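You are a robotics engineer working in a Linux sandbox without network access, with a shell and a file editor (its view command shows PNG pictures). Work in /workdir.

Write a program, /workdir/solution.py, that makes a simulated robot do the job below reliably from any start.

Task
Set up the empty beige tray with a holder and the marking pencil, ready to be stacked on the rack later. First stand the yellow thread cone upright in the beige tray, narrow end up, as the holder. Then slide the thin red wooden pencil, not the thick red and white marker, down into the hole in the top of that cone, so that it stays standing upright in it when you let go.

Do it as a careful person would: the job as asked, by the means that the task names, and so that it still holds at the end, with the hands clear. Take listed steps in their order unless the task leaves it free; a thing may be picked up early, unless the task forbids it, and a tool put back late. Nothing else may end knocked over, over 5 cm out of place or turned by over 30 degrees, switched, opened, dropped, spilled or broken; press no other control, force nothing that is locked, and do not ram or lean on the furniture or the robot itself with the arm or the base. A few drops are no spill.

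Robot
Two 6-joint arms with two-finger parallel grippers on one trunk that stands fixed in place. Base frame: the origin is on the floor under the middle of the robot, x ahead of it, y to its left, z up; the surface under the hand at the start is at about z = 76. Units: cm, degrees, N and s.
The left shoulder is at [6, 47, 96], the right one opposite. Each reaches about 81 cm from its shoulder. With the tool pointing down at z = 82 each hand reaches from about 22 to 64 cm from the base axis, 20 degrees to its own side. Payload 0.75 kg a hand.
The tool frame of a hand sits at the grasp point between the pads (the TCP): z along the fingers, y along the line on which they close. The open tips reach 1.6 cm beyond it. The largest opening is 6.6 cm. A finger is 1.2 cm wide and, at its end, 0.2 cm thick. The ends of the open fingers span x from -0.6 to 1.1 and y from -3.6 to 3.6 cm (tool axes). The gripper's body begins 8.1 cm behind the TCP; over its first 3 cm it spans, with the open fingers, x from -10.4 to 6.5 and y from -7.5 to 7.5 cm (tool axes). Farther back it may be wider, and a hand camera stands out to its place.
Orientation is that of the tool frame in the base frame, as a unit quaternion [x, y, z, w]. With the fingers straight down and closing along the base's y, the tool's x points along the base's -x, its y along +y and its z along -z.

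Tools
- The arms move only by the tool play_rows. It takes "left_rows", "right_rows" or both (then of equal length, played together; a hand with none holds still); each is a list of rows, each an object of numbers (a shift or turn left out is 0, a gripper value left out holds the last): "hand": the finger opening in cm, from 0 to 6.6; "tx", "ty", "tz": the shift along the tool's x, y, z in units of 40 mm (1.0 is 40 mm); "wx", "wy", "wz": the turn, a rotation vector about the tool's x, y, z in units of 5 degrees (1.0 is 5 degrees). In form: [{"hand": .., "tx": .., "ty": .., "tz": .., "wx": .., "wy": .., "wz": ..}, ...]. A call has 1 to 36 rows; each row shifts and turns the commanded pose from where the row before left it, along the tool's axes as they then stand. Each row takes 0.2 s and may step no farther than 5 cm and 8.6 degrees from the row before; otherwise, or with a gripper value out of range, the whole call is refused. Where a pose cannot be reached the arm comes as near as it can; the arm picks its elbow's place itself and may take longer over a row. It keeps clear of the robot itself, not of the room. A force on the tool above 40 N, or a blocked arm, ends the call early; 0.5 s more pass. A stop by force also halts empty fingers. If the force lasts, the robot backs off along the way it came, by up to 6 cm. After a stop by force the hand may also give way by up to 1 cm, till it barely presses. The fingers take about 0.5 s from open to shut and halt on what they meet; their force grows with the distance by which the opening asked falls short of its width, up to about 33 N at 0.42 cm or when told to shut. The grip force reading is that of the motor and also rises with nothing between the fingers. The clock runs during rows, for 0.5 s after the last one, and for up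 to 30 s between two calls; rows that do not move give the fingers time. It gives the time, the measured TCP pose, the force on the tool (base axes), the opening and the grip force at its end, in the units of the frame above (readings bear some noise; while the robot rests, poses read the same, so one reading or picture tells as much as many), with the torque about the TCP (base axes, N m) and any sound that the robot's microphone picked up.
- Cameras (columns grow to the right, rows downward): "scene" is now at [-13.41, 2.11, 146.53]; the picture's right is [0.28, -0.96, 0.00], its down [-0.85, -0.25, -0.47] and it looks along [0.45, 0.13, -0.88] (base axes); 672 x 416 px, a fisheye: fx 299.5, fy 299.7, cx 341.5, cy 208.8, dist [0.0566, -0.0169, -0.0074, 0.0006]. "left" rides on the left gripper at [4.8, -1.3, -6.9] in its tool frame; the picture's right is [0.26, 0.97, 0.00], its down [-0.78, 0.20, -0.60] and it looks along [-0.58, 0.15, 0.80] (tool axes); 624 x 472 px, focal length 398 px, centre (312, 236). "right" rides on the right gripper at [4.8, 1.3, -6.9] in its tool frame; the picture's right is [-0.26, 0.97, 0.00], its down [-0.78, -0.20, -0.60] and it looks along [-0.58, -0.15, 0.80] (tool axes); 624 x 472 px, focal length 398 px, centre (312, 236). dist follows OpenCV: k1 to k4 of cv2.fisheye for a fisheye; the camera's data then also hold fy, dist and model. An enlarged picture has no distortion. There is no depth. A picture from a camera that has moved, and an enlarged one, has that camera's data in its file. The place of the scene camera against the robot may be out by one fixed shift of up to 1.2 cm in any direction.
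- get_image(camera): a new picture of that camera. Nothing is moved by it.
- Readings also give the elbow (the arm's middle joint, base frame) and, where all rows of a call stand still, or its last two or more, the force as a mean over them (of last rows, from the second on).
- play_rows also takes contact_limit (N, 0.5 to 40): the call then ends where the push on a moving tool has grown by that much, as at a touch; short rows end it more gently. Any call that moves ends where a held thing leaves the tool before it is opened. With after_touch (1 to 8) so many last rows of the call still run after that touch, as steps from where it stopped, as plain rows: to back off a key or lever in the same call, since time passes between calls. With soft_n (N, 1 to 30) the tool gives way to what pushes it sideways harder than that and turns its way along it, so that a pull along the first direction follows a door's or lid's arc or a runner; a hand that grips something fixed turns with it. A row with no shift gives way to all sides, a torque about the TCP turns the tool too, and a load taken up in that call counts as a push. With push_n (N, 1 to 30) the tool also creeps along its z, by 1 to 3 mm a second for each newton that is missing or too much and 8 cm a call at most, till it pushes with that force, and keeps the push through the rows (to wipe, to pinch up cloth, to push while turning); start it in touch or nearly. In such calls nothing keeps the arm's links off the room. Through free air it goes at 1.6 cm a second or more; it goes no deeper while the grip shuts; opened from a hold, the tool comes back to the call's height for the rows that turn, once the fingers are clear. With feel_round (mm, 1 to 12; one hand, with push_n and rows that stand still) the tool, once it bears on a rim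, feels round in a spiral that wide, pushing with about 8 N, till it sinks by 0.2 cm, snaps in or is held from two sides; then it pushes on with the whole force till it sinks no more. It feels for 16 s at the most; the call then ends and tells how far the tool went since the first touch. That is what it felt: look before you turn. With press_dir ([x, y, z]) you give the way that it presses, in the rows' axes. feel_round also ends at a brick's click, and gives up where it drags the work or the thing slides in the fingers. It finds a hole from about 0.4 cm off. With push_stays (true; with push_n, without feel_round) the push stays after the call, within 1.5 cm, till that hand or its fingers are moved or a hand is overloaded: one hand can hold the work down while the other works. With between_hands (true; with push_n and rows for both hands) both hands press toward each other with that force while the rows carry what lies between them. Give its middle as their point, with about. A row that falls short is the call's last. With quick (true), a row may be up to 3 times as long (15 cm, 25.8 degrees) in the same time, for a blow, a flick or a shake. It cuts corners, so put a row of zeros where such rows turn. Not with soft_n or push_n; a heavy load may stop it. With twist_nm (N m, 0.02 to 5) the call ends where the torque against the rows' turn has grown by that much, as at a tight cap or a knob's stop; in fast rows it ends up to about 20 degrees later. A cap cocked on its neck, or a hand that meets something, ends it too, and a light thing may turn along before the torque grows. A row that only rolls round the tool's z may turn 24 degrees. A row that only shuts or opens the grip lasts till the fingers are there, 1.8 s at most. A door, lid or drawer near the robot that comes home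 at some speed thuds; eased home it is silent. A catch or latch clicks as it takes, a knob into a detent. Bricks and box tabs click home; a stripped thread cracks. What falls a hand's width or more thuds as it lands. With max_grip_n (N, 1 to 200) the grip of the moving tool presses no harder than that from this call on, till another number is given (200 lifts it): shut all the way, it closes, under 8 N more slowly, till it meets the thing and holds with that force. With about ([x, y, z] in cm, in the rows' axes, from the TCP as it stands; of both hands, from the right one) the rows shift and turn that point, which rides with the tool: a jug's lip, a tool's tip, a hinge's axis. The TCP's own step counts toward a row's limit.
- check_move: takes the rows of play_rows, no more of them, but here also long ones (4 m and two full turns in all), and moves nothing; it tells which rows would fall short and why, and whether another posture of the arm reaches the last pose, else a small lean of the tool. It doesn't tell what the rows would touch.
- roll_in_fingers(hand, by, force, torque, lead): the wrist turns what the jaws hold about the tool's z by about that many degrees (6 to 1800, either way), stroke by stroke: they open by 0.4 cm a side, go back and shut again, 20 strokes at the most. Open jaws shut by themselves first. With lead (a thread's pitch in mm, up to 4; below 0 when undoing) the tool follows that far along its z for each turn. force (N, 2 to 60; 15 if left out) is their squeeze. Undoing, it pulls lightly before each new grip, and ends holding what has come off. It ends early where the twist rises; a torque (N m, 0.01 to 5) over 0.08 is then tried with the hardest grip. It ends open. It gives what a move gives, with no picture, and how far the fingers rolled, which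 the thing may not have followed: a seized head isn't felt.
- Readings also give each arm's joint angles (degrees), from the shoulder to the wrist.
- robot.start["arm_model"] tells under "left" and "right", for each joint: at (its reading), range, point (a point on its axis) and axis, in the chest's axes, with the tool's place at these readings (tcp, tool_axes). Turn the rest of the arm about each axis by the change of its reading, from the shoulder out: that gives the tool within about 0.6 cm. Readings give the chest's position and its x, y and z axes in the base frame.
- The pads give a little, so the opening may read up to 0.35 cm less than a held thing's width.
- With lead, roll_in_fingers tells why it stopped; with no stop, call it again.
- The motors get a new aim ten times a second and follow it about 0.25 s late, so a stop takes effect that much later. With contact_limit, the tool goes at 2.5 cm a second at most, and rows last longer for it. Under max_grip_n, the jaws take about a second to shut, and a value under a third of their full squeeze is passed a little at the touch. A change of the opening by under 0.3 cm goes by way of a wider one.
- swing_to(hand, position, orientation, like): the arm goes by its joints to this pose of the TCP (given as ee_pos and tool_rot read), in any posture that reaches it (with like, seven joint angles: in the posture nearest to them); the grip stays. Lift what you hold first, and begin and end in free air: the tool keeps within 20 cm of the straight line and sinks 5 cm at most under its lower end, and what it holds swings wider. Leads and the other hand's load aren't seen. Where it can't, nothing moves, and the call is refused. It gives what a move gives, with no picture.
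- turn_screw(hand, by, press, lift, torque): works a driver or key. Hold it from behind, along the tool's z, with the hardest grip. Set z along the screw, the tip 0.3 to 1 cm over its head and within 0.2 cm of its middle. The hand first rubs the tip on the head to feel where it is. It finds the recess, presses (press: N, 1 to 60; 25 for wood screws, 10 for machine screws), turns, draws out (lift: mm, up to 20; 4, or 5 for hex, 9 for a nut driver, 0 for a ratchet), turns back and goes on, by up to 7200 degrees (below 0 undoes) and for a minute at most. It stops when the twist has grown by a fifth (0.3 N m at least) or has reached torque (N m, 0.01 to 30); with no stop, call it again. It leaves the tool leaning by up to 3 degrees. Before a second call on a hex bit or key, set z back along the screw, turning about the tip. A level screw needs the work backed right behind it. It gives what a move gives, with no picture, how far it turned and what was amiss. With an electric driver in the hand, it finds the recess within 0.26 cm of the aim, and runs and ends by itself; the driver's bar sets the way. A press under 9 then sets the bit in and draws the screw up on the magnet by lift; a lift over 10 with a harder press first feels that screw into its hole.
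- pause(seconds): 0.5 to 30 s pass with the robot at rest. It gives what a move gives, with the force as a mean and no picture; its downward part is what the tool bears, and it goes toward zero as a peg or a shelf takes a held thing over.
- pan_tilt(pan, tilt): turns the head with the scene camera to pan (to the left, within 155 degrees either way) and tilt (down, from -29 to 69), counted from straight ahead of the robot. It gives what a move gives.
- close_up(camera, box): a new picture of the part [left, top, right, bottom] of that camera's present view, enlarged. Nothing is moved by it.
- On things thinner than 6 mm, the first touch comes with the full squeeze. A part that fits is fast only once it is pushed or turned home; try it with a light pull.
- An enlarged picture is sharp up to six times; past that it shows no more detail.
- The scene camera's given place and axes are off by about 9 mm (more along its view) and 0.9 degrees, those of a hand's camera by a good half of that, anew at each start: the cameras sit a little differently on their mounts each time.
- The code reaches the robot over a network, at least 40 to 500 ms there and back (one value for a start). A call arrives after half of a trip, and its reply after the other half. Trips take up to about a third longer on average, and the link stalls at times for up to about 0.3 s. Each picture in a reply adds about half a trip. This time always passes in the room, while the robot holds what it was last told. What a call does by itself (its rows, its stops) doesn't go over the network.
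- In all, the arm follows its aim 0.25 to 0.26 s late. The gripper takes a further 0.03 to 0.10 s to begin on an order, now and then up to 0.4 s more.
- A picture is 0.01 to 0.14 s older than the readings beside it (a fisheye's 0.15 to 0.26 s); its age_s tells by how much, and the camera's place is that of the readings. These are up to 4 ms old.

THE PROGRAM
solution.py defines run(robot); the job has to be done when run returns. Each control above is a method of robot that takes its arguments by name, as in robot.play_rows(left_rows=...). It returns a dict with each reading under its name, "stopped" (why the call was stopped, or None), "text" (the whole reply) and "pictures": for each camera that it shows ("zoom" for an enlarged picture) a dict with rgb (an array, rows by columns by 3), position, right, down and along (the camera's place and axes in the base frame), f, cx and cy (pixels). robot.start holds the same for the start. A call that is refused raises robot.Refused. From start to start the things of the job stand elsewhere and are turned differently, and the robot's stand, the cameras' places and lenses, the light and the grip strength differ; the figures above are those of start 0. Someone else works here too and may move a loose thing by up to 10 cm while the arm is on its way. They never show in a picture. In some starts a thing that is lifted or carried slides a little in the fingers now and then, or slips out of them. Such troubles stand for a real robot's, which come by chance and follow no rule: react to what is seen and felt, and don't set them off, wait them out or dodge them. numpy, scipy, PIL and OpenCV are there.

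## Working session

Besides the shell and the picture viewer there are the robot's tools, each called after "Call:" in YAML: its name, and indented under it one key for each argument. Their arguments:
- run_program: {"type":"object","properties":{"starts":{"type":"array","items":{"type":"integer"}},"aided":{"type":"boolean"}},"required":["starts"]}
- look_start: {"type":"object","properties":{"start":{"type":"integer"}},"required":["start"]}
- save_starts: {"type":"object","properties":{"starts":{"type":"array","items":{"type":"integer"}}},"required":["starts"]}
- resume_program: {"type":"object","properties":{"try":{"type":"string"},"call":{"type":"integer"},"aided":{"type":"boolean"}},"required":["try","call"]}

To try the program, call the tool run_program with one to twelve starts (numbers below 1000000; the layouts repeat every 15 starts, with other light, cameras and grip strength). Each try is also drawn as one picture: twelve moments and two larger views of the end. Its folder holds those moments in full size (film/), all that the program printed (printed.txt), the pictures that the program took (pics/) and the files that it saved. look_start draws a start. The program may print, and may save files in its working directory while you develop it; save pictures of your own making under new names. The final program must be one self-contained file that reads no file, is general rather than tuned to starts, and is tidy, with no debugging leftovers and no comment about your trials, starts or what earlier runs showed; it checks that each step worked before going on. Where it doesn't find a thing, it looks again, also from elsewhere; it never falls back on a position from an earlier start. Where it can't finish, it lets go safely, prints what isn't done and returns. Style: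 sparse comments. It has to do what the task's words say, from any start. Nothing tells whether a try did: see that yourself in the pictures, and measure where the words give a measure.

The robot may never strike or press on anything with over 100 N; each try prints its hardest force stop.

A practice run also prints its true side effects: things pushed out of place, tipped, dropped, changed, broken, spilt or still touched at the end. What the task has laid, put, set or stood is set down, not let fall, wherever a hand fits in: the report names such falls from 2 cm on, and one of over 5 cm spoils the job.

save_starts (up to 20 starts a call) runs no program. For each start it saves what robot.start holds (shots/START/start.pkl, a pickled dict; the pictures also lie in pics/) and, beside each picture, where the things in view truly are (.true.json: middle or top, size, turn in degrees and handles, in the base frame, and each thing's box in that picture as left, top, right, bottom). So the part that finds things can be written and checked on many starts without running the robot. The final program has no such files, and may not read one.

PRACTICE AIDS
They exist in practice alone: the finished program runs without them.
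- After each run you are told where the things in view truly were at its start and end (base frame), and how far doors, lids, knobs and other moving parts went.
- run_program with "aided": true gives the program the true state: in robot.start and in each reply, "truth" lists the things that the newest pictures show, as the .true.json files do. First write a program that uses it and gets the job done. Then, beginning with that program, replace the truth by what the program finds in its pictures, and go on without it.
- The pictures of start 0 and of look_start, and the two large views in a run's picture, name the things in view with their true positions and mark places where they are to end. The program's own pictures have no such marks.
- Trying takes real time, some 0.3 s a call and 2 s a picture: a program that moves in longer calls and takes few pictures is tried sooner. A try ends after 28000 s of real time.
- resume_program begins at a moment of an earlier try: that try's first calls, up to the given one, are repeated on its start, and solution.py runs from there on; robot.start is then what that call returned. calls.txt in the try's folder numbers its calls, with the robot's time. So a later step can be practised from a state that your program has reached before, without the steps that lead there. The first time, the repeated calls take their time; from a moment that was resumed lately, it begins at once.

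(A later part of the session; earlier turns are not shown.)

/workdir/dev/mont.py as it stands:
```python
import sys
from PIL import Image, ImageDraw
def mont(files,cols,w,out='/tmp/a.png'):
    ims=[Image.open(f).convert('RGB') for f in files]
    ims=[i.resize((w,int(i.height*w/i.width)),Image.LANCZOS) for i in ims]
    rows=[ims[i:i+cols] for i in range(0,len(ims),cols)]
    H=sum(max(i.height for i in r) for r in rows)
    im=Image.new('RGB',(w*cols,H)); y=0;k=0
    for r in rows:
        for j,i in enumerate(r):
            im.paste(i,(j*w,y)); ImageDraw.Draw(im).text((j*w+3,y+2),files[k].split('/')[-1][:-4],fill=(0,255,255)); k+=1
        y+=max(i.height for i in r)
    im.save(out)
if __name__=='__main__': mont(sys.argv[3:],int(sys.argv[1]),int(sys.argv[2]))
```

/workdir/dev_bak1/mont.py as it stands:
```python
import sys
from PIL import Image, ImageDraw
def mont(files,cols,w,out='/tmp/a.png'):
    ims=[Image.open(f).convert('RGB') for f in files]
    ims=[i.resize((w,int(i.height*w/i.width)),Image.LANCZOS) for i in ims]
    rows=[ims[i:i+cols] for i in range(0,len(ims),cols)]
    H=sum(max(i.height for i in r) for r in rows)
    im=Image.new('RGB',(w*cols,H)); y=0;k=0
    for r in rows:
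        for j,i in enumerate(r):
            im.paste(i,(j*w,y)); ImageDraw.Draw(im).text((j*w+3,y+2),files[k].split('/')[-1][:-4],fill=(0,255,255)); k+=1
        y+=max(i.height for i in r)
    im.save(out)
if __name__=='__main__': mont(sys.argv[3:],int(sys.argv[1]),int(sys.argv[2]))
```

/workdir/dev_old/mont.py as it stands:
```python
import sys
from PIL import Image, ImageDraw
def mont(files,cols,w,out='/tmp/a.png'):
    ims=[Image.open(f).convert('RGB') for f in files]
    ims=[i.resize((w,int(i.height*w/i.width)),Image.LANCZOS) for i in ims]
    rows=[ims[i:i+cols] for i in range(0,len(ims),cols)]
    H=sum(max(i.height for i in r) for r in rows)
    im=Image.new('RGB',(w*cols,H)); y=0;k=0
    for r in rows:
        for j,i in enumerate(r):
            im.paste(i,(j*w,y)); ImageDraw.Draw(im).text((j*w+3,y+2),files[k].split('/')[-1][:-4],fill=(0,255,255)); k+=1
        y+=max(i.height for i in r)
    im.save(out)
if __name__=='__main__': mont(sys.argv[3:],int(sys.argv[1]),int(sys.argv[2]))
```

Call:
run_program:
  starts: [200,201,202,203,204,205,206,207,208,209,210,211]
  aided: false

```text
start 200: the program ran to its end; ended at 285 s after 181 calls; force stops 0; side effects: none; picture: runs/029_start200/film.png
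truly, at the start (base frame, cm): thread cone middle [26.5, -15.8, 81.8], turned 59.0 degrees; button tray middle [31.1, 4.0, 77.0], turned 76.0 degrees; pencil middle [23.0, -33.9, 76.4], turned 81.0 degrees; pocket facing middle [51.5, -7.0, 76.0]; test swatch middle [51.0, 8.0, 76.0]; thread cone middle [53.0, 24.0, 88.2], turned 90.0 degrees; marker pen middle [32.5, -52.8, 76.9], turned 90.0 degrees; lamp gooseneck middle [62.8, -45.7, 92.3], turned to 0.2 degrees (shut 0.0, open -30.0); pocket piece middle [51.5, -23.0, 76.0]
truly, at the end (base frame, cm): thread cone middle [30.9, 5.0, 82.2], turned 66.0 degrees; button tray middle [31.1, 4.0, 77.0], turned 76.0 degrees; pencil middle [31.0, 4.9, 85.0], turned -172.0 degrees; marker pen middle [32.5, -52.8, 76.9], turned 90.0 degrees; lamp gooseneck middle [62.8, -45.7, 92.3], turned to 0.2 degrees (shut 0.0, open -30.0); pattern weight middle [51.0, -60.0, 78.2], turned 90.0 degrees; thread cone middle [53.0, 24.0, 88.2], turned 90.0 degrees; lamp button middle [56.1, -44.5, 79.7], slid to -0.0 (shut 0.0, open 0.2); gooseneck lamp middle [54.5, -44.5, 77.7], turned 90.0 degrees
truly, parts that move: lamp gooseneck turns from 0 (shut) to -30 (open) degrees: 0.2 at the start, 0.2 to 0.2 on the way, 0.2 at the end; lamp button slides from 0 (shut) to 2 (open) mm: -0 at the start, -0 to -0 on the way, -0 at the end
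Done: the cone stands in the tray and the pencil stands in the cone.

start 201: the program ran to its end; ended at 158 s after 117 calls; force stops 0; side effects: none; picture: runs/029_start201/film.png
truly, at the start (base frame, cm): thread cone middle [31.7, -12.2, 81.8], turned 38.0 degrees; button tray middle [33.3, 9.7, 77.0], turned 37.0 degrees; pencil middle [36.3, -40.6, 76.4], turned 171.0 degrees; lamp gooseneck middle [62.8, -45.7, 92.3], turned to 0.2 degrees (shut 0.0, open -30.0); lamp button middle [56.1, -44.5, 79.7], slid to -0.0 (shut 0.0, open 0.2); gooseneck lamp middle [54.5, -44.5, 77.7], turned 90.0 degrees; pocket piece middle [51.5, -23.0, 76.0]; marker pen middle [32.5, -52.7, 76.9], turned 90.0 degrees; test swatch middle [51.0, 8.0, 76.0]; pocket facing middle [51.5, -7.0, 76.0]; thread cone middle [53.0, 24.0, 88.2], turned 90.0 degrees; pattern weight middle [51.0, -60.0, 78.2], turned 90.0 degrees; presser foot lifter middle [75.7, -43.5, 87.8], turned to -0.0 degrees (shut 0.0, open 70.0)
truly, at the end (base frame, cm): thread cone middle [32.6, 10.2, 82.2], turned 45.0 degrees; button tray middle [33.3, 9.8, 77.0], turned 37.0 degrees; pencil middle [32.6, 10.0, 85.0], turned 75.0 degrees; marker pen middle [32.5, -52.7, 76.9], turned 90.0 degrees; lamp gooseneck middle [62.8, -45.7, 92.3], turned to 0.2 degrees (shut 0.0, open -30.0); pattern weight middle [51.0, -60.0, 78.2], turned 90.0 degrees; lamp button middle [56.1, -44.5, 79.7], slid to -0.0 (shut 0.0, open 0.2); thread cone middle [53.0, 24.0, 88.2], turned 90.0 degrees; gooseneck lamp middle [54.5, -44.5, 77.7], turned 90.0 degrees
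truly, parts that move: lamp gooseneck turns from 0 (shut) to -30 (open) degrees: 0.2 at the start, 0.2 to 0.2 on the way, 0.2 at the end; lamp button slides from 0 (shut) to 2 (open) mm: -0 at the start, -0 to -0 on the way, -0 at the end; presser foot lifter turns from 0 (shut) to 70 (open) degrees: -0 at the start, -0 to -0 on the way, -0 at the end; presser foot slides from -1 (shut) to 11 (open) mm: 0.1 at the start, 0.1 to 0.1 on the way, 0.1 at the end; needle bar slides from 0 (shut) to 31 (open) mm: 0 at the start, 0 to 0 on the way, 0 at the end; lamp head turns from 0 (shut) to 40 (open) degrees: 0 at the start, 0 to 0 on the way, 0 at the end
Done: the cone stands in the tray and the pencil stands in the cone.

start 202: the program ran to its end; ended at 160 s after 117 calls; force stops 0; side effects: none; picture: runs/029_start202/film.png
truly, at the start (base frame, cm): thread cone middle [40.5, -5.2, 81.8], turned 18.0 degrees; button tray middle [41.9, 14.3, 77.0], turned 88.0 degrees; pencil middle [50.1, -31.8, 76.4], turned 178.0 degrees; thread cone middle [63.0, 24.0, 88.2], turned 90.0 degrees
truly, at the end (base frame, cm): thread cone middle [42.4, 13.8, 82.2], turned 28.0 degrees; button tray middle [42.0, 14.5, 77.0], turned 88.0 degrees; pencil middle [42.1, 13.7, 85.0], turned -156.0 degrees; marker pen middle [42.5, -48.3, 76.9], turned 90.0 degrees
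truly, parts that move: table drawer slides from 0 (shut) to 220 (open) mm: 0 at the start, 0 to 0 on the way, 0 at the end; lamp gooseneck turns from 0 (shut) to -30 (open) degrees: 0.2 at the start, 0.2 to 0.2 on the way, 0.2 at the end; presser foot lifter turns from 0 (shut) to 70 (open) degrees: -0 at the start, -0 to -0 on the way, -0 at the end; lamp head turns from 0 (shut) to 40 (open) degrees: 0 at the start, 0 to 0 on the way, 0 at the end; lamp button slides from 0 (shut) to 2 (open) mm: -0 at the start, -0 to -0 on the way, -0 at the end; presser foot slides from -1 (shut) to 11 (open) mm: 0.1 at the start, 0.1 to 0.1 on the way, 0.1 at the end
Done: the cone stands in the tray and the pencil stands in the cone.

start 203: the program ran to its end; ended at 216 s after 118 calls; force stops 0; side effects: none; picture: runs/029_start203/film.png
truly, at the start (base frame, cm): thread cone middle [33.1, -17.1, 81.8], turned 158.0 degrees; button tray middle [33.7, 7.1, 77.0], turned 83.0 degrees; pencil middle [39.7, -36.6, 76.4], turned -27.0 degrees; thread cone middle [53.0, 34.0, 88.2], turned 90.0 degrees; flat screwdriver middle [58.8, 40.0, 77.2], turned 92.0 degrees; empty bobbin middle [65.3, 46.8, 76.8], turned 90.0 degrees; full bobbin middle [65.3, 50.0, 76.8], turned 90.0 degrees; bobbin tray middle [67.0, 50.0, 76.8], turned 94.0 degrees; full bobbin middle [68.7, 46.8, 76.8], turned 90.0 degrees; full bobbin middle [68.7, 50.0, 76.8], turned 90.0 degrees; empty bobbin middle [68.7, 53.2, 76.8], turned 90.0 degrees; test swatch middle [51.0, 18.0, 76.0]; lamp gooseneck middle [62.8, -35.7, 92.3], turned to 0.2 degrees (shut 0.0, open -30.0); marker pen middle [32.5, -51.1, 76.9], turned 90.0 degrees
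truly, at the end (base frame, cm): thread cone middle [34.7, 7.8, 82.2], turned 174.0 degrees; button tray middle [33.7, 7.2, 77.0], turned 83.0 degrees; pencil middle [34.6, 7.5, 85.0], turned -71.0 degrees; marker pen middle [32.5, -51.1, 76.9], turned 90.0 degrees; thread cone middle [53.0, 34.0, 88.2], turned 90.0 degrees; pattern weight middle [51.0, -50.0, 78.2], turned 90.0 degrees; lamp gooseneck middle [62.8, -35.7, 92.3], turned to 0.2 degrees (shut 0.0, open -30.0); pattern weight middle [53.0, -62.0, 78.2], turned 90.0 degrees
truly, parts that move: lamp gooseneck turns from 0 (shut) to -30 (open) degrees: 0.2 at the start, 0.2 to 0.2 on the way, 0.2 at the end; lamp button slides from 0 (shut) to 2 (open) mm: -0 at the start, -0 to -0 on the way, -0 at the end; presser foot lifter turns from 0 (shut) to 70 (open) degrees: -0 at the start, -0 to -0 on the way, -0 at the end
Done: the cone stands in the tray and the pencil stands in the cone.

start 204: the program ran to its end; ended at 208 s after 139 calls; force stops 0; side effects: none; picture: runs/029_start204/film.png
truly, at the start (base frame, cm): thread cone middle [44.3, -9.9, 81.8], turned -150.0 degrees; button tray middle [37.8, 11.0, 77.0], turned -83.0 degrees; pencil middle [46.7, -34.1, 76.4], turned 69.0 degrees; marker pen middle [37.5, -47.6, 76.9], turned 90.0 degrees; test swatch middle [56.0, 13.0, 76.0]; pocket facing middle [56.5, -2.0, 76.0]; lamp gooseneck middle [67.8, -40.7, 92.3], turned to 0.2 degrees (shut 0.0, open -30.0); thread cone middle [58.0, 29.0, 88.2], turned 90.0 degrees; pocket piece middle [56.5, -18.0, 76.0]; table drawer middle [42.7, -4.0, 66.2], slid to 0.0 (shut 0.0, open 22.0); lamp button middle [61.1, -39.5, 79.7], slid to -0.0 (shut 0.0, open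 0.2); gooseneck lamp middle [59.5, -39.5, 77.7], turned 90.0 degrees
truly, at the end (base frame, cm): thread cone middle [37.5, 11.8, 82.2], turned -144.0 degrees; button tray middle [37.8, 11.0, 77.0], turned -83.0 degrees; pencil middle [37.7, 11.8, 85.0], turned 125.0 degrees; marker pen middle [37.5, -47.6, 76.9], turned 90.0 degrees; thread cone middle [58.0, 29.0, 88.2], turned 90.0 degrees
truly, parts that move: lamp gooseneck turns from 0 (shut) to -30 (open) degrees: 0.2 at the start, 0.2 to 0.2 on the way, 0.2 at the end; table drawer slides from 0 (shut) to 220 (open) mm: 0 at the start, 0 to 0 on the way, 0 at the end; lamp button slides from 0 (shut) to 2 (open) mm: -0 at the start, -0 to -0 on the way, -0 at the end; presser foot lifter turns from 0 (shut) to 70 (open) degrees: -0 at the start, -0 to -0 on the way, -0 at the end; lamp head turns from 0 (shut) to 40 (open) degrees: 0 at the start, 0 to 0 on the way, 0 at the end
Setback: the cone is not where the hand expected it
Done: the cone stands in the tray and the pencil stands in the cone.

start 205: the program ran to its end; ended at 172 s after 132 calls; force stops 0; side effects: none; picture: runs/029_start205/film.png
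truly, at the start (base frame, cm): thread cone middle [48.7, -30.4, 81.8], turned 105.0 degrees; button tray middle [38.5, -4.2, 77.0], turned -27.0 degrees; pencil middle [39.5, -41.9, 76.4], turned 38.0 degrees; thread cone middle [58.0, 29.0, 88.2], turned 90.0 degrees; lamp gooseneck middle [67.8, -40.7, 92.3], turned to 0.2 degrees (shut 0.0, open -30.0); lamp button middle [61.1, -39.5, 79.7], slid to -0.0 (shut 0.0, open 0.2); marker pen middle [37.5, -66.8, 76.9], turned 90.0 degrees; gooseneck lamp middle [59.5, -39.5, 77.7], turned 90.0 degrees; pattern weight middle [56.0, -55.0, 78.2], turned 90.0 degrees
truly, at the end (base frame, cm): thread cone middle [37.6, -3.8, 82.2], turned 133.0 degrees; button tray middle [38.5, -4.2, 77.0], turned -27.0 degrees; pencil middle [37.7, -3.8, 85.0], turned -159.0 degrees; marker pen middle [37.5, -66.8, 76.9], turned 90.0 degrees; thread cone middle [58.0, 29.0, 88.2], turned 90.0 degrees
truly, parts that move: lamp gooseneck turns from 0 (shut) to -30 (open) degrees: 0.2 at the start, 0.2 to 0.2 on the way, 0.2 at the end; lamp button slides from 0 (shut) to 2 (open) mm: -0 at the start, -0 to -0 on the way, -0 at the end; table drawer slides from 0 (shut) to 220 (open) mm: 0 at the start, 0 to 0 on the way, 0 at the end; presser foot lifter turns from 0 (shut) to 70 (open) degrees: -0 at the start, -0 to -0 on the way, -0 at the end; needle bar slides from 0 (shut) to 31 (open) mm: 0 at the start, 0 to 0 on the way, 0 at the end; presser foot slides from -1 (shut) to 11 (open) mm: 0.1 at the start, 0.1 to 0.1 on the way, 0.1 at the end; lamp head turns from 0 (shut) to 40 (open) degrees: 0 at the start, 0 to 0 on the way, 0 at the end
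Setback: the cone has been moved
Done: the cone stands in the tray and the pencil stands in the cone.

start 206: the program ran to its end; ended at 170 s after 129 calls; force stops 0; side effects: none; picture: runs/029_start206/film.png
truly, at the start (base frame, cm): thread cone middle [44.0, -9.4, 81.8], turned 74.0 degrees; button tray middle [34.4, 6.8, 77.0], turned -177.0 degrees; pencil middle [32.9, -34.3, 76.4], turned -167.0 degrees; marker pen middle [37.5, -46.7, 76.9], turned 90.0 degrees; lamp gooseneck middle [67.8, -40.7, 92.3], turned to 0.2 degrees (shut 0.0, open -30.0); pocket facing middle [56.5, -2.0, 76.0]; pocket piece middle [56.5, -18.0, 76.0]; lamp button middle [61.1, -39.5, 79.7], slid to -0.0 (shut 0.0, open 0.2); test swatch middle [56.0, 13.0, 76.0]; gooseneck lamp middle [59.5, -39.5, 77.7], turned 90.0 degrees; table drawer middle [42.7, -4.0, 66.2], slid to 0.0 (shut 0.0, open 22.0); thread cone middle [58.0, 29.0, 88.2], turned 90.0 degrees
truly, at the end (base frame, cm): thread cone middle [34.5, 7.0, 82.2], turned 81.0 degrees; button tray middle [34.4, 6.8, 77.0], turned -177.0 degrees; pencil middle [34.4, 7.2, 85.0], turned -76.0 degrees; marker pen middle [37.5, -46.7, 76.9], turned 90.0 degrees; thread cone middle [58.0, 29.0, 88.2], turned 90.0 degrees
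truly, parts that move: lamp gooseneck turns from 0 (shut) to -30 (open) degrees: 0.2 at the start, 0.2 to 0.2 on the way, 0.2 at the end; lamp button slides from 0 (shut) to 2 (open) mm: -0 at the start, -0 to -0 on the way, -0 at the end; table drawer slides from 0 (shut) to 220 (open) mm: 0 at the start, 0 to 0 on the way, 0 at the end; presser foot lifter turns from 0 (shut) to 70 (open) degrees: -0 at the start, -0 to -0 on the way, -0 at the end
Setback: the cone is not where the hand expected it
Done: the cone stands in the tray and the pencil stands in the cone.

start 207: the program ran to its end; ended at 182 s after 154 calls; force stops 0; side effects: none; picture: runs/029_start207/film.png
truly, at the start (base frame, cm): thread cone middle [48.2, -38.3, 81.8], turned -4.0 degrees; button tray middle [34.3, -7.7, 77.0], turned 160.0 degrees; pencil middle [33.1, -33.6, 76.4], turned -63.0 degrees; thread cone middle [58.0, 29.0, 88.2], turned 90.0 degrees; full bobbin middle [70.3, 45.0, 76.8], turned 90.0 degrees; empty bobbin middle [70.3, 41.8, 76.8], turned 90.0 degrees; bobbin tray middle [72.0, 45.0, 76.8], turned 94.0 degrees; empty bobbin middle [73.7, 48.2, 76.8], turned 90.0 degrees; full bobbin middle [73.7, 45.0, 76.8], turned 90.0 degrees; full bobbin middle [73.7, 41.8, 76.8], turned 90.0 degrees
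truly, at the end (base frame, cm): thread cone middle [43.6, -42.0, 81.8], turned 29.0 degrees; button tray middle [34.3, -7.7, 77.0], turned 160.0 degrees; pencil middle [33.1, -33.6, 76.4], turned -63.0 degrees; marker pen middle [37.5, -65.1, 76.9], turned 90.0 degrees; thread cone middle [58.0, 29.0, 88.2], turned 90.0 degrees
truly, parts that move: lamp gooseneck turns from 0 (shut) to -30 (open) degrees: 0.2 at the start, 0.2 to 0.2 on the way, 0.2 at the end; lamp button slides from 0 (shut) to 2 (open) mm: -0 at the start, -0 to -0 on the way, -0 at the end; presser foot lifter turns from 0 (shut) to 70 (open) degrees: -0 at the start, -0 to -0 on the way, -0 at the end; needle bar slides from 0 (shut) to 31 (open) mm: 0 at the start, 0 to 0 on the way, 0 at the end; presser foot slides from -1 (shut) to 11 (open) mm: 0.1 at the start, 0.1 to 0.1 on the way, 0.1 at the end; table drawer slides from 0 (shut) to 220 (open) mm: 0 at the start, 0 to 0 on the way, 0 at the end
Setback: the cone is not where the hand expected it
Setback: the cone has slid in the fingers
Setback: the cone has slid in the fingers
Setback: the cone has slid in the fingers
Setback: the cone has slid in the fingers
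Setback: the cone has slid in the fingers
Not done: the cone does not stand in the tray.
Not done: the pencil does not stand in the cone.

start 208: the program ran to its end; ended at 167 s after 141 calls; force stops 0; side effects: none; picture: runs/029_start208/film.png
truly, at the start (base frame, cm): thread cone middle [34.5, -22.0, 81.8], turned 33.0 degrees; button tray middle [38.8, -0.8, 77.0], turned -2.0 degrees; pencil middle [39.6, -43.5, 76.4], turned 93.0 degrees; thread cone middle [58.0, 29.0, 88.2], turned 90.0 degrees; flat screwdriver middle [63.8, 35.0, 77.2], turned 92.0 degrees
truly, at the end (base frame, cm): thread cone middle [38.9, -1.1, 82.2], turned 48.0 degrees; button tray middle [38.8, -0.7, 77.0], turned -2.0 degrees; pencil middle [39.1, -1.2, 85.0], turned -171.0 degrees; marker pen middle [37.5, -69.2, 76.9], turned 90.0 degrees; thread cone middle [58.0, 29.0, 88.2], turned 90.0 degrees
truly, parts that move: lamp button slides from 0 (shut) to 2 (open) mm: -0 at the start, -0 to -0 on the way, -0 at the end; lamp gooseneck turns from 0 (shut) to -30 (open) degrees: 0.2 at the start, 0.2 to 0.2 on the way, 0.2 at the end; table drawer slides from 0 (shut) to 220 (open) mm: 0 at the start, 0 to 0 on the way, 0 at the end; presser foot lifter turns from 0 (shut) to 70 (open) degrees: -0 at the start, -0 to -0 on the way, -0 at the end
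Done: the cone stands in the tray and the pencil stands in the cone.

start 209: the program ran to its end; ended at 234 s after 169 calls; force stops 0; side effects: none; picture: runs/029_start209/film.png
truly, at the start (base frame, cm): thread cone middle [41.7, -8.1, 81.8], turned -70.0 degrees; button tray middle [36.1, 14.5, 77.0], turned -168.0 degrees; pencil middle [45.3, -21.1, 76.4], turned -61.0 degrees; lamp gooseneck middle [67.8, -30.7, 92.3], turned to 0.2 degrees (shut 0.0, open -30.0); lamp button middle [61.1, -29.5, 79.7], slid to -0.0 (shut 0.0, open 0.2); gooseneck lamp middle [59.5, -29.5, 77.7], turned 90.0 degrees; marker pen middle [37.5, -46.8, 76.9], turned 90.0 degrees; pocket piece middle [56.5, -8.0, 76.0]; pocket facing middle [56.5, 8.0, 76.0]; pattern weight middle [56.0, -45.0, 78.2], turned 90.0 degrees; table drawer middle [42.7, 6.0, 66.2], slid to 0.0 (shut 0.0, open 22.0); test swatch middle [56.0, 23.0, 76.0]
truly, at the end (base frame, cm): thread cone middle [36.4, 14.3, 82.2], turned -52.0 degrees; button tray middle [36.1, 14.5, 77.0], turned -168.0 degrees; pencil middle [36.0, 14.3, 85.0], turned -159.0 degrees; marker pen middle [37.5, -46.8, 76.9], turned 90.0 degrees; thread cone middle [58.0, 39.0, 88.2], turned 90.0 degrees
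truly, parts that move: lamp gooseneck turns from 0 (shut) to -30 (open) degrees: 0.2 at the start, 0.2 to 0.2 on the way, 0.2 at the end; lamp button slides from 0 (shut) to 2 (open) mm: -0 at the start, -0 to -0 on the way, -0 at the end; table drawer slides from 0 (shut) to 220 (open) mm: 0 at the start, 0 to 0 on the way, 0 at the end; presser foot lifter turns from 0 (shut) to 70 (open) degrees: -0 at the start, -0 to -0 on the way, -0 at the end
Setback: the pencil is not where the hand expected it
Done: the cone stands in the tray and the pencil stands in the cone.

start 210: the program ran to its end; ended at 169 s after 120 calls; force stops 0; side effects: none; picture: runs/029_start210/film.png
truly, at the start (base frame, cm): thread cone middle [47.5, -7.7, 81.8], turned -63.0 degrees; button tray middle [39.9, 9.8, 77.0], turned 114.0 degrees; pencil middle [51.4, -14.0, 76.4], turned -1.0 degrees; marker pen middle [42.5, -47.8, 76.9], turned 90.0 degrees; lamp button middle [66.1, -24.5, 79.7], slid to -0.0 (shut 0.0, open 0.2); gooseneck lamp middle [64.5, -24.5, 77.7], turned 90.0 degrees; lamp gooseneck middle [72.8, -25.7, 92.3], turned to 0.2 degrees (shut 0.0, open -30.0); pocket piece middle [61.5, -3.0, 76.0]
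truly, at the end (base frame, cm): thread cone middle [40.4, 10.3, 82.2], turned -45.0 degrees; button tray middle [39.9, 9.8, 77.0], turned 114.0 degrees; pencil middle [40.5, 10.2, 85.0], turned 175.0 degrees; marker pen middle [42.5, -47.8, 76.9], turned 90.0 degrees; thread cone middle [63.0, 44.0, 88.2], turned 90.0 degrees
truly, parts that move: lamp button slides from 0 (shut) to 2 (open) mm: -0 at the start, -0 to -0 on the way, -0 at the end; lamp gooseneck turns from 0 (shut) to -30 (open) degrees: 0.2 at the start, 0.2 to 0.2 on the way, 0.2 at the end; table drawer slides from 0 (shut) to 220 (open) mm: 0 at the start, 0 to 0 on the way, 0 at the end; presser foot lifter turns from 0 (shut) to 70 (open) degrees: -0 at the start, -0 to -0 on the way, -0 at the end
Done: the cone stands in the tray and the pencil stands in the cone.

start 211: the program ran to its end; ended at 171 s after 126 calls; force stops 0; side effects: none; picture: runs/029_start211/film.png
truly, at the start (base frame, cm): thread cone middle [30.9, -13.5, 81.8], turned 169.0 degrees; button tray middle [30.2, 4.0, 77.0], turned 7.0 degrees; pencil middle [33.5, -24.2, 76.4], turned -167.0 degrees; lamp gooseneck middle [62.8, -40.7, 92.3], turned to 0.2 degrees (shut 0.0, open -30.0); lamp button middle [56.1, -39.5, 79.7], slid to -0.0 (shut 0.0, open 0.2); marker pen middle [32.5, -48.8, 76.9], turned 90.0 degrees; gooseneck lamp middle [54.5, -39.5, 77.7], turned 90.0 degrees; pocket facing middle [51.5, -2.0, 76.0]; test swatch middle [51.0, 13.0, 76.0]; pattern weight middle [51.0, -55.0, 78.2], turned 90.0 degrees; pocket piece middle [51.5, -18.0, 76.0]; thread cone middle [53.0, 29.0, 88.2], turned 90.0 degrees; presser foot lifter middle [75.7, -38.5, 87.8], turned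 to -0.0 degrees (shut 0.0, open 70.0)
truly, at the end (base frame, cm): thread cone middle [29.6, 4.3, 82.2], turned 171.0 degrees; button tray middle [30.2, 4.0, 77.0], turned 7.0 degrees; pencil middle [29.7, 4.2, 85.0], turned 161.0 degrees; marker pen middle [32.5, -48.8, 76.9], turned 90.0 degrees; thread cone middle [53.0, 29.0, 88.2], turned 90.0 degrees; lamp gooseneck middle [62.8, -40.7, 92.3], turned to 0.2 degrees (shut 0.0, open -30.0); pattern weight middle [51.0, -55.0, 78.2], turned 90.0 degrees; lamp button middle [56.1, -39.5, 79.7], slid to -0.0 (shut 0.0, open 0.2)
truly, parts that move: lamp gooseneck turns from 0 (shut) to -30 (open) degrees: 0.2 at the start, 0.2 to 0.2 on the way, 0.2 at the end; lamp button slides from 0 (shut) to 2 (open) mm: -0 at the start, -0 to -0 on the way, -0 at the end; presser foot lifter turns from 0 (shut) to 70 (open) degrees: -0 at the start, -0 to -0 on the way, -0 at the end
Setback: the cone has been moved
Done: the cone stands in the tray and the pencil stands in the cone.
```

View /workdir/runs/029_start207/film.png

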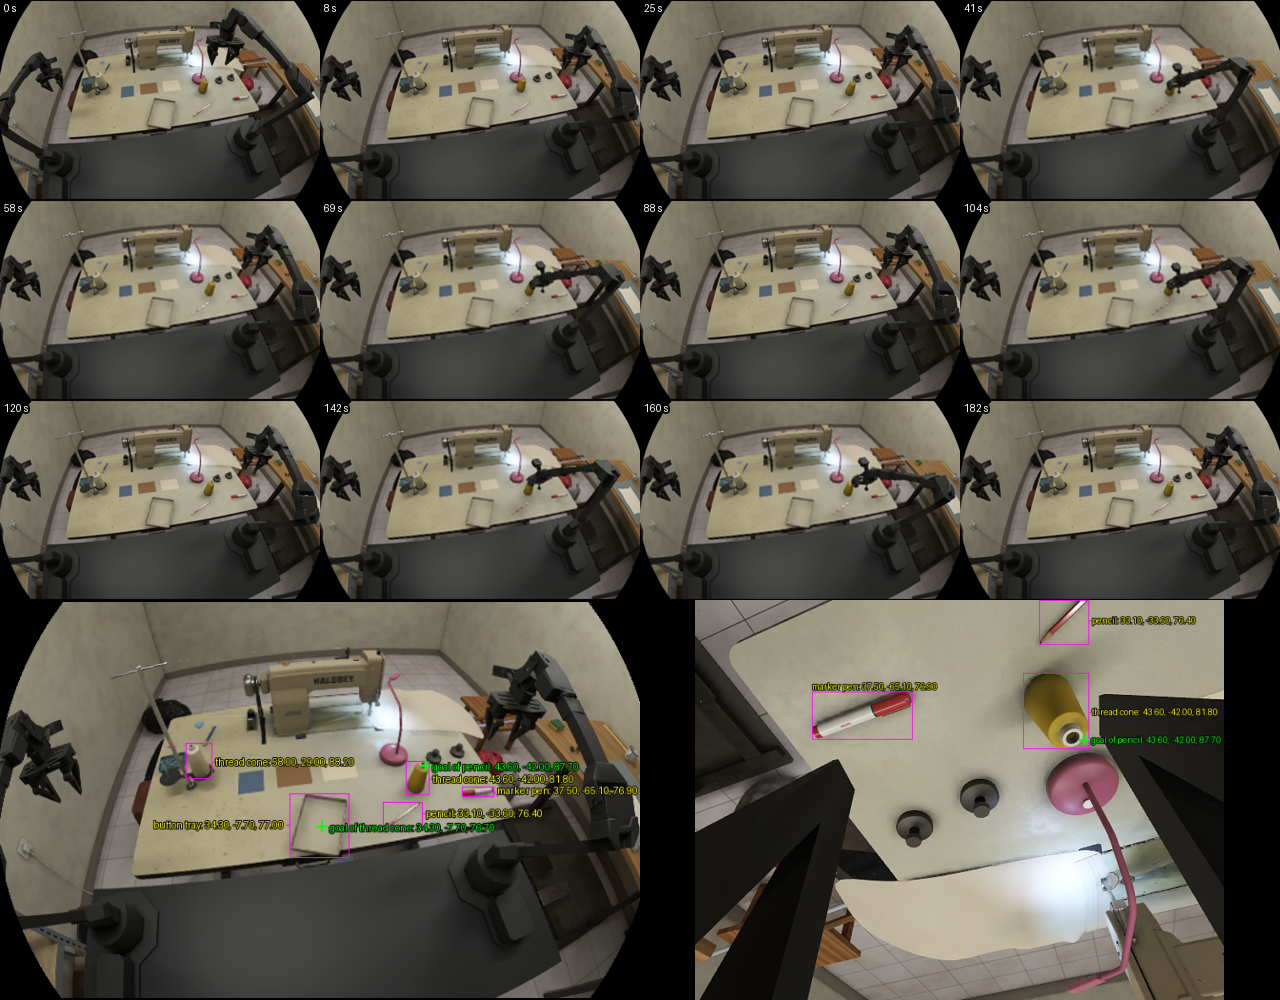

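```bash
cd /workdir && ls runs/029_start207 runs/029_start207/pics | head -150; cat runs/029_start207/calls.txt | cut -c1-200 | head -170; cat dev/harness.py; cat dev/ds.py
```

```text
runs/029_start207:
calls.txt
film
film.png
pics
printed.txt
solution.py

runs/029_start207/pics:
000_left.json
000_left.png
000_right.json
000_right.png
000_scene.json
000_scene.png
005_scene.json
005_scene.png
006_scene.json
006_scene.png
007_zoom.json
007_zoom.png
008_zoom.json
008_zoom.png
009_zoom.json
009_zoom.png
017_right.json
017_right.png
021_scene.json
021_scene.png
022_zoom.json
022_zoom.png
023_zoom.json
023_zoom.png
029_right.json
029_right.png
030_zoom.json
030_zoom.png
035_right.json
035_right.png
038_right.json
038_right.png
041_right.json
041_right.png
043_right.json
043_right.png
045_right.json
045_right.png
056_scene.json
056_scene.png
057_zoom.json
057_zoom.png
058_zoom.json
058_zoom.png
064_right.json
064_right.png
065_zoom.json
065_zoom.png
066_right.json
066_right.png
070_right.json
070_right.png
072_right.json
072_right.png
074_right.json
074_right.png
077_right.json
077_right.png
087_scene.json
087_scene.png
088_zoom.json
088_zoom.png
089_zoom.json
089_zoom.png
095_right.json
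095_right.png
096_zoom.json
096_zoom.png
098_right.json
098_right.png
102_right.json
102_right.png
104_right.json
104_right.png
107_right.json
107_right.png
109_right.json
109_right.png
111_right.json
111_right.png
120_scene.json
120_scene.png
121_zoom.json
121_zoom.png
122_zoom.json
122_zoom.png
128_right.json
128_right.png
129_zoom.json
129_zoom.png
131_right.json
131_right.png
134_right.json
134_right.png
137_right.json
137_right.png
139_right.json
139_right.png
141_right.json
141_right.png
151_scene.json
151_scene.png
152_zoom.json
152_zoom.png
153_zoom.json
153_zoom.png
158_right.json
158_right.png
159_zoom.json
159_zoom.png
162_right.json
162_right.png
165_right.json
165_right.png
167_right.json
167_right.png
169_right.json
169_right.png
172_right.json
172_right.png
1 3.9 s play_rows
2 6.0 s play_rows
3 7.2 s pan_tilt
4 7.3 s get_image
5 7.6 s get_image
6 7.8 s close_up
7 8.3 s close_up
8 8.6 s close_up
9 10.3 s check_move
10 11.6 s play_rows
11 14.4 s play_rows
12 15.9 s play_rows
13 17.3 s play_rows
14 18.2 s play_rows
15 18.4 s get_image
16 21.9 s play_rows
17 24.5 s play_rows
18 24.7 s get_image
19 24.9 s close_up
20 25.4 s close_up
21 26.0 s check_move
22 27.3 s play_rows
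23 29.7 s play_rows
24 31.4 s play_rows
25 31.6 s get_image
26 32.2 s close_up
27 33.6 s play_rows
28 34.4 s play_rows
29 35.3 s play_rows
30 35.5 s get_image
31 37.5 s play_rows
32 38.6 s play_rows
33 38.7 s get_image
34 40.6 s play_rows
35 40.8 s get_image
36 42.9 s play_rows
37 43.0 s get_image
38 45.5 s play_rows
39 45.7 s get_image
40 47.3 s play_rows
41 49.3 s play_rows
42 50.3 s play_rows
43 51.8 s play_rows
44 54.4 s play_rows
45 55.5 s play_rows
46 58.0 s play_rows
47 58.1 s get_image
48 58.4 s close_up
49 58.8 s close_up
50 59.6 s check_move
51 60.8 s play_rows
52 63.3 s play_rows
53 64.8 s play_rows
54 64.9 s get_image
55 65.3 s close_up
56 65.8 s get_image
57 67.9 s play_rows
58 68.8 s play_rows
59 68.9 s get_image
60 70.8 s play_rows
61 71.0 s get_image
62 73.0 s play_rows
63 73.2 s get_image
64 75.7 s play_rows
65 75.9 s get_image
66 77.4 s play_rows
67 79.6 s play_rows
68 80.5 s play_rows
69 82.0 s play_rows
70 84.6 s play_rows
71 85.7 s play_rows
72 88.2 s play_rows
73 88.4 s get_image
74 88.7 s close_up
75 89.0 s close_up
76 89.7 s check_move
77 91.0 s play_rows
78 93.4 s play_rows
79 94.9 s play_rows
80 95.0 s get_image
81 95.4 s close_up
82 96.6 s play_rows
83 96.7 s get_image
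84 98.8 s play_rows
85 99.9 s play_rows
86 100.0 s get_image
87 101.9 s play_rows
88 102.1 s get_image
89 104.3 s play_rows
90 104.5 s get_image
91 106.5 s play_rows
92 106.7 s get_image
93 108.2 s play_rows
94 108.5 s get_image
95 110.0 s play_rows
96 112.1 s play_rows
97 113.0 s play_rows
98 114.5 s play_rows
99 117.2 s play_rows
100 119.6 s play_rows
101 119.8 s get_image
102 120.0 s close_up
103 120.5 s close_up
104 121.2 s check_move
105 122.5 s play_rows
106 125.0 s play_rows
107 126.5 s play_rows
108 126.7 s get_image
109 127.1 s close_up
110 128.3 s play_rows
111 128.5 s get_image
112 130.6 s play_rows
113 131.4 s play_rows
114 131.6 s get_image
115 133.4 s play_rows
116 133.6 s get_image
117 135.6 s play_rows
118 135.8 s get_image
119 138.3 s play_rows
120 138.5 s get_image
121 140.0 s play_rows
122 142.1 s play_rows
123 143.0 s play_rows
124 145.3 s play_rows
125 147.9 s play_rows
126 149.0 s play_rows
127 151.4 s play_rows
128 151.6 s get_image
129 151.9 s close_up
130 152.3 s close_up
131 153.0 s check_move
132 154.2 s play_rows
133 156.7 s play_rows
134 158.2 s play_rows
135 158.3 s get_image
136 158.7 s close_up
137 159.8 s play_rows
138 159.9 s get_image
139 162.0 s play_rows
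140 162.9 s play_rows
141 163.1 s get_image
142 164.9 s play_rows
143 165.1 s get_image
144 167.2 s play_rows
145 167.4 s get_image
146 169.9 s play_rows
147 170.1 s get_image
148 171.6 s play_rows
149 173.7 s play_rows
150 174.5 s play_rows
151 176.0 s play_rows
152 178.6 s play_rows
153 179.7 s play_rows
154 182.2 s play_rows


# ---- development harness ----
import traceback as _tb, functools as _ft
np.set_printoptions(precision=2, suppress=True, linewidth=200)
_log = []
_state = dict(n=0, T={}, t=0)
def _f(x):
    if isinstance(x, Rod): return f'Rod({np.round(x.foot,2)},{np.round(x.axis,2)},tilt {x.tilt:.1f})'
    if isinstance(x, Grasp): return f'Grasp({x.arm.side},h{x.height},side{np.round(x.side,2)},p{x.pitch},f{x.flip},roll{x.roll and round(x.roll)})'
    if isinstance(x, Tray): return f'Tray({np.round(x.centre,1)},{x.yaw})'
    if isinstance(x, Arm): return x.side
    if isinstance(x, (tuple, list)): return '(' + ','.join(map(_f, x)) + ')'
    if isinstance(x, np.ndarray): return str(np.round(x, 2)) if x.size <= 3 else '.'
    if isinstance(x, float): return f'{x:.2f}'
    if isinstance(x, (View, Job)): return ''
    return str(x)
def _L(s): _log.append(f"{_state['n']:3d} {_state['t']:5.1f} {s}")
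class _Proxy:
    def __init__(s, r): s._r = r; s.start = r.start; s.Refused = r.Refused
    def __getattr__(s, name):
        f = getattr(s._r, name)
        def call(**k):
            r = f(**k); _state['n'] += 1; _state['t'] = r.get('time_s', _state['t'])
            for t in r.get('truth', []):
                n = t['name']
                if n == 'thread cone' and t['centre'][2] > 87 and t['centre'][1] > 22 and t['centre'][0] > 52: continue
                if n in ('thread cone', 'pencil', 'button tray'):
                    v = (t['centre'], t['yaw'], t['tilt']); o = _state['T'].get(n)
                    if o is None or norm(np.array(o[0]) - v[0]) > 0.25 or abs(o[2] - v[2]) > 2:
                        _state['T'][n] = v; _L(f'      T {n} {v}')
            if name == 'play_rows':
                sd = 'left' if 'left_rows' in k else 'right'; rows = k[sd + '_rows']
                o = {a: b for a, b in k.items() if 'rows' not in a and a != 'press_dir'}
                _L(f"    > {sd[0]} n{len(rows)} {rows[0].get('hand','')} {o or ''} p{r[sd+'_ee_pos']} F{r[sd+'_force']} w{r[sd+'_grip_width']} q{np.round(r[sd+'_joint angles']).astype(int).tolist()} {r['stopped'] or ''} {'SHORT' if 'short' in r['text'] else ''} {[l for l in r['text'].splitlines() if 'sound' in l.lower() or 'heard' in l.lower()] or ''}")
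            if name == 'check_move' and 'short' in r['text']: _L('    ? ' + r['text'][:200])
            return r
        return call
def _wrap(owner, name):
    f = owner[name] if isinstance(owner, dict) else getattr(owner, name)
    @_ft.wraps(f)
    def g(*a, **k):
        if not isinstance(owner, dict): _L(f'{name}({",".join(filter(None,map(_f,a)))})')
        r = f(*a, **k)
        if r is not None or isinstance(owner, dict): _L(f'  {name} -> {_f(r)}')
        return r
    if isinstance(owner, dict): owner[name] = g
    else: setattr(owner, name, g)
for _n in 'find_cone track_cone find_tray lying_pencil standing_pencil holds_pencil'.split(): _wrap(globals(), _n)
for _n in 'survey calibrate clear_spot take_cone cone_slid carry_cone follow_tray lower_cone plan_pencil take_pencil approach_pencil check_swivel insert_pencil lower_pencil draw_pencil_out lay_pencil let_go release'.split():
    if hasattr(Job, _n): _wrap(Job, _n)
_run, _print = run, print
def print(*a): _L('PRINT ' + ' '.join(map(str, a))); _print(*a)
def run(robot):
    try: _run(_Proxy(robot))
    except BaseException: _log.append(_tb.format_exc()); raise
    finally: open('log.txt', 'w').write('\n'.join(_log) + '\n')
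exec(open('/workdir/dev/d.py').read())
import re
def picmap(run):
    calls=[l.split() for l in open(f'/workdir/runs/{run}/calls.txt')]
    ns=[int(c[0]) for c in calls if c[3] in('get_image','close_up')]
    fs=sorted((int(os.path.basename(f).split('_')[0]),os.path.basename(f)[:-4].split('_')[1]) for f in glob.glob(f'/workdir/runs/{run}/pics/*.png'))
    fs=[f for f in fs if f[0]>0]
    return dict(zip(ns,fs))
def rod(s):
    m=re.match(r'Rod\(\[(.*?)\],\[(.*?)\]',s)
    return m and Rod(np.array(m.group(1).split(),float),unit(np.array(m.group(2).split(),float)))
def cone_cases(pat):
    out=[]
    for r in sorted(glob.glob(f'/workdir/runs/{pat}')):
        run=os.path.basename(r)
        if not os.path.exists(r+'/log.txt'): continue
        pm=picmap(run); L=open(r+'/log.txt').read().splitlines(); T=None; last=None
        for i,l in enumerate(L):
            m=re.search(r'T thread cone (.*)',l)
            if m: T=eval(m.group(1))
            m=re.match(r'\s*(\d+)\s+[\d.]+\s+(track_cone|find_cone) -> (.*)',l)
            if m:
                n=int(m.group(1))
                if m.group(2)=='track_cone' and i+1<len(L) and 'track_cone' in L[i+1] and int(L[i+1].split()[0])==n: n-=1
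                if n in pm: out.append(dict(run=run,pic=pm[n],kind=m.group(2),old=rod(m.group(3)),T=T,last=last,call=n))
                last=rod(m.group(3)) or last
    return out
```

```bash
cd /workdir && cat dev/d.py; P=runs/029_start207/pics; ./py dev/mont.py 3 500 $P/041_right.png $P/043_right.png $P/045_right.png $P/072_right.png $P/074_right.png $P/077_right.png $P/107_right.png $P/109_right.png $P/111_right.png
```

```text
import sys,json,pickle,glob,os,time
for _p in ['p1_geom','p2_see','p3_arm']:
    if os.path.exists(f'/workdir/dev/{_p}.py'): exec(compile(open(f'/workdir/dev/{_p}.py').read(),_p,'exec'))
np.set_printoptions(precision=2,suppress=True,linewidth=200)
def load(f):
    f=f[:-4] if f.endswith('.png') else f
    d=json.load(open(f+'.json')); d['rgb']=cv2.imread(f+'.png')[...,::-1].copy(); return View(d)
def show(rgb,f='/tmp/a.png'): cv2.imwrite(f,np.clip(rgb,0,255).astype(np.uint8)[...,::-1])
def tile(ims,cols,w=None):
    ims=[np.clip(i,0,255).astype(np.uint8) for i in ims]
    if w: ims=[cv2.resize(i,(w,int(i.shape[0]*w/i.shape[1])),interpolation=cv2.INTER_AREA) for i in ims]
    H=max(i.shape[0] for i in ims);W=max(i.shape[1] for i in ims)
    out=np.zeros((H*((len(ims)+cols-1)//cols),W*cols,3),np.uint8)
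    for k,i in enumerate(ims): out[k//cols*H:k//cols*H+i.shape[0],k%cols*W:k%cols*W+i.shape[1]]=i
    return out
def dots(im,uv,col=(0,255,255),r=1):
    for u in np.reshape(uv,(-1,2)):
        if abs(u).max()<5000: cv2.circle(im,(int(round(u[0])),int(round(u[1]))),r,col,-1)
CN,PN,TN='thread cone','pencil','button tray'
def data(run): return pickle.load(open(f'/workdir/runs/{run}/data.pkl','rb'))
R6=[f'006_start{s}' for s in (1,2,3,4,5,7,8,10,12,14)]
def white(v):
    g=np.stack(np.meshgrid(np.arange(36,56,1.),np.arange(-50,45,1.),[76.]),-1).reshape(-1,3)
    uv=v.project(g); c=v.sample(uv[v.shows(uv)]); s=c.sum(1)
    return np.median(c[s>0.7*np.percentile(s,75)],0)
def views(r):
    D=data(r); W={c:table_colour(load(f'/workdir/runs/{r}/pics/000_{c}')) for c in('left','right')}
    W['scene']=table_colour(View(D[0]['pic']))
    for e in D: e['v']=View(e['pic'],W[e['cam']]); e['run']=r
    return D
def rgb8(v): return np.ascontiguousarray(np.clip(v.rgb*[185,172,140],0,255).astype(np.uint8))
def tcone(e):
    t=e['T'][CN]; return Rod(np.array(t['centre'])-5.8*UP,UP)
def tpen(e):
    t=e['T'][PN]; d=heading(t['yaw']); return Rod(np.array(t['centre'])+8.6*d,-d)
def loadc(run,n,cam):
    first=sorted(glob.glob(f'/workdir/runs/{run}/pics/*_scene.png'))[1]
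    W=table_colour(load(first)) if cam in('zoom','scene') else table_colour(load(f'/workdir/runs/{run}/pics/000_{cam}'))
    f=f'/workdir/runs/{run}/pics/{n:03d}_{cam}'
    d=json.load(open(f+'.json')); d['rgb']=cv2.imread(f+'.png')[...,::-1].copy(); return View(d,W)
```

View /tmp/a.png

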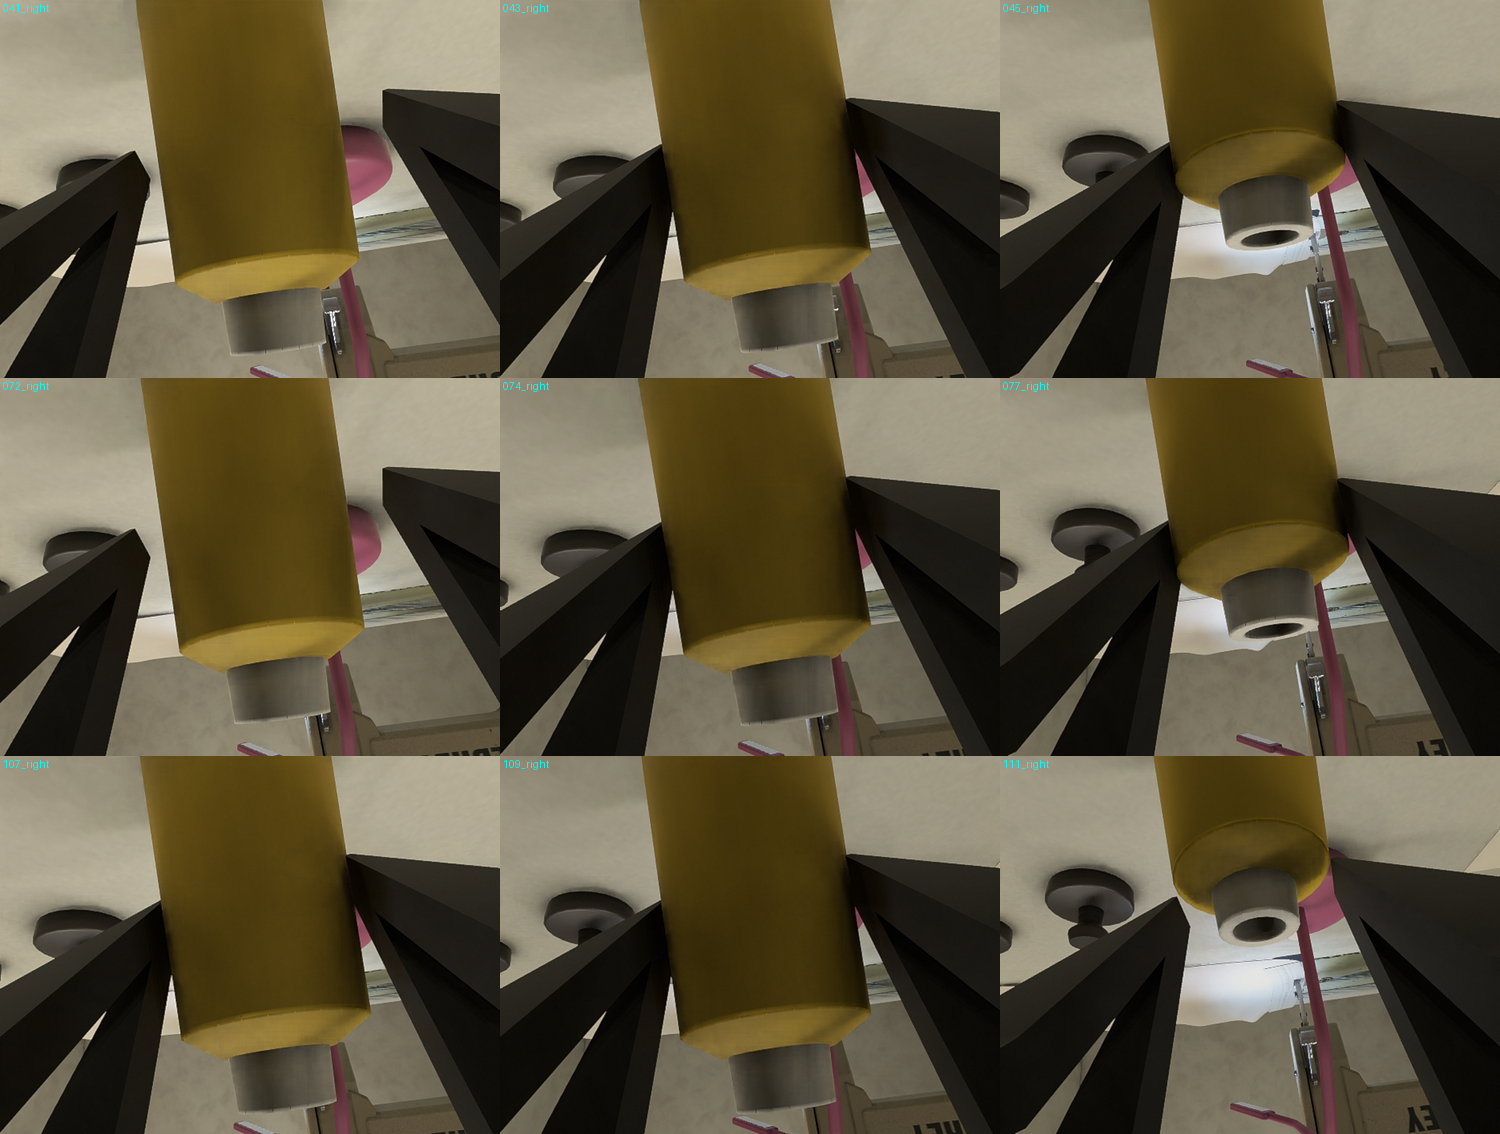

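```bash
cd /workdir && ls; cat lg lq sm; grep -rn "max_grip" --include=solution.py runs/0*_start1/ runs/00*_start0 2>/dev/null | cut -c1-170 | head -40; sed -i "s/ w{r\[sd+'_grip_width'\]} / w{r[sd+'_grip_width']} g{r[sd+'_grasp_force']} /" dev/harness.py; ./build
```

```text
__pycache__
build
dev
dev_bak1
dev_old
final_v1.py
lg
lq
pics
py
runs
shots
sm
solution.py
start0
#!/bin/bash
# lg RUN [from] [to] [all]
f=/workdir/runs/$1/log.txt; a=${2:-0}; b=${3:-9999}
if [ -n "$4" ]; then awk -v a=$a -v b=$b '$1+0>=a && $1+0<=b' $f; else awk -v a=$a -v b=$b '$1+0>=a && $1+0<=b' $f | grep -vE "^ *[0-9]+ +[0-9.]+ +> .*\]  *$"; fi | sed 's/  */ /g; s/\[ /[/g; s/ \]/]/g' | cut -c1-170
#!/bin/bash
# quiet log
/workdir/lg "$@" | grep -vE "\? (right|left)|cone_slid|find_tray|holds_pencil -> False|survey|clear_spot\(|plan_pencil\(|-> right|-> left" | cut -c1-140
#!/bin/bash
# sm RUNPREFIX : one-line summary per run
for r in /workdir/runs/$1_*; do echo "$(basename $r): $(grep -v '^$' $r/printed.txt | sed 's/Setback: //; s/the //g; s/stopped in row.*hand)://; s/; commanded.*//' | cut -c1-45 | tr '\n' '|')"; done
runs/009_start1/solution.py:925:        arm.grip(OPEN, max_grip_n=16)
runs/009_start1/solution.py:1074:                arm.grip(PENCIL_OPENING, max_grip_n=200)
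runs/010_start1/solution.py:934:        arm.grip(OPEN, max_grip_n=16)
runs/010_start1/solution.py:1083:                arm.grip(PENCIL_OPENING, max_grip_n=200)
runs/024_start1/solution.py:968:        arm.grip(OPEN, max_grip_n=16)
runs/024_start1/solution.py:1134:            arm.grip(OPEN, max_grip_n=200)
runs/025_start1/solution.py:970:        arm.grip(OPEN, max_grip_n=16)
runs/025_start1/solution.py:1139:            arm.grip(OPEN, max_grip_n=200)
runs/009_start0/solution.py:925:        arm.grip(OPEN, max_grip_n=16)
runs/009_start0/solution.py:1074:                arm.grip(PENCIL_OPENING, max_grip_n=200)
1403 solution.py
```

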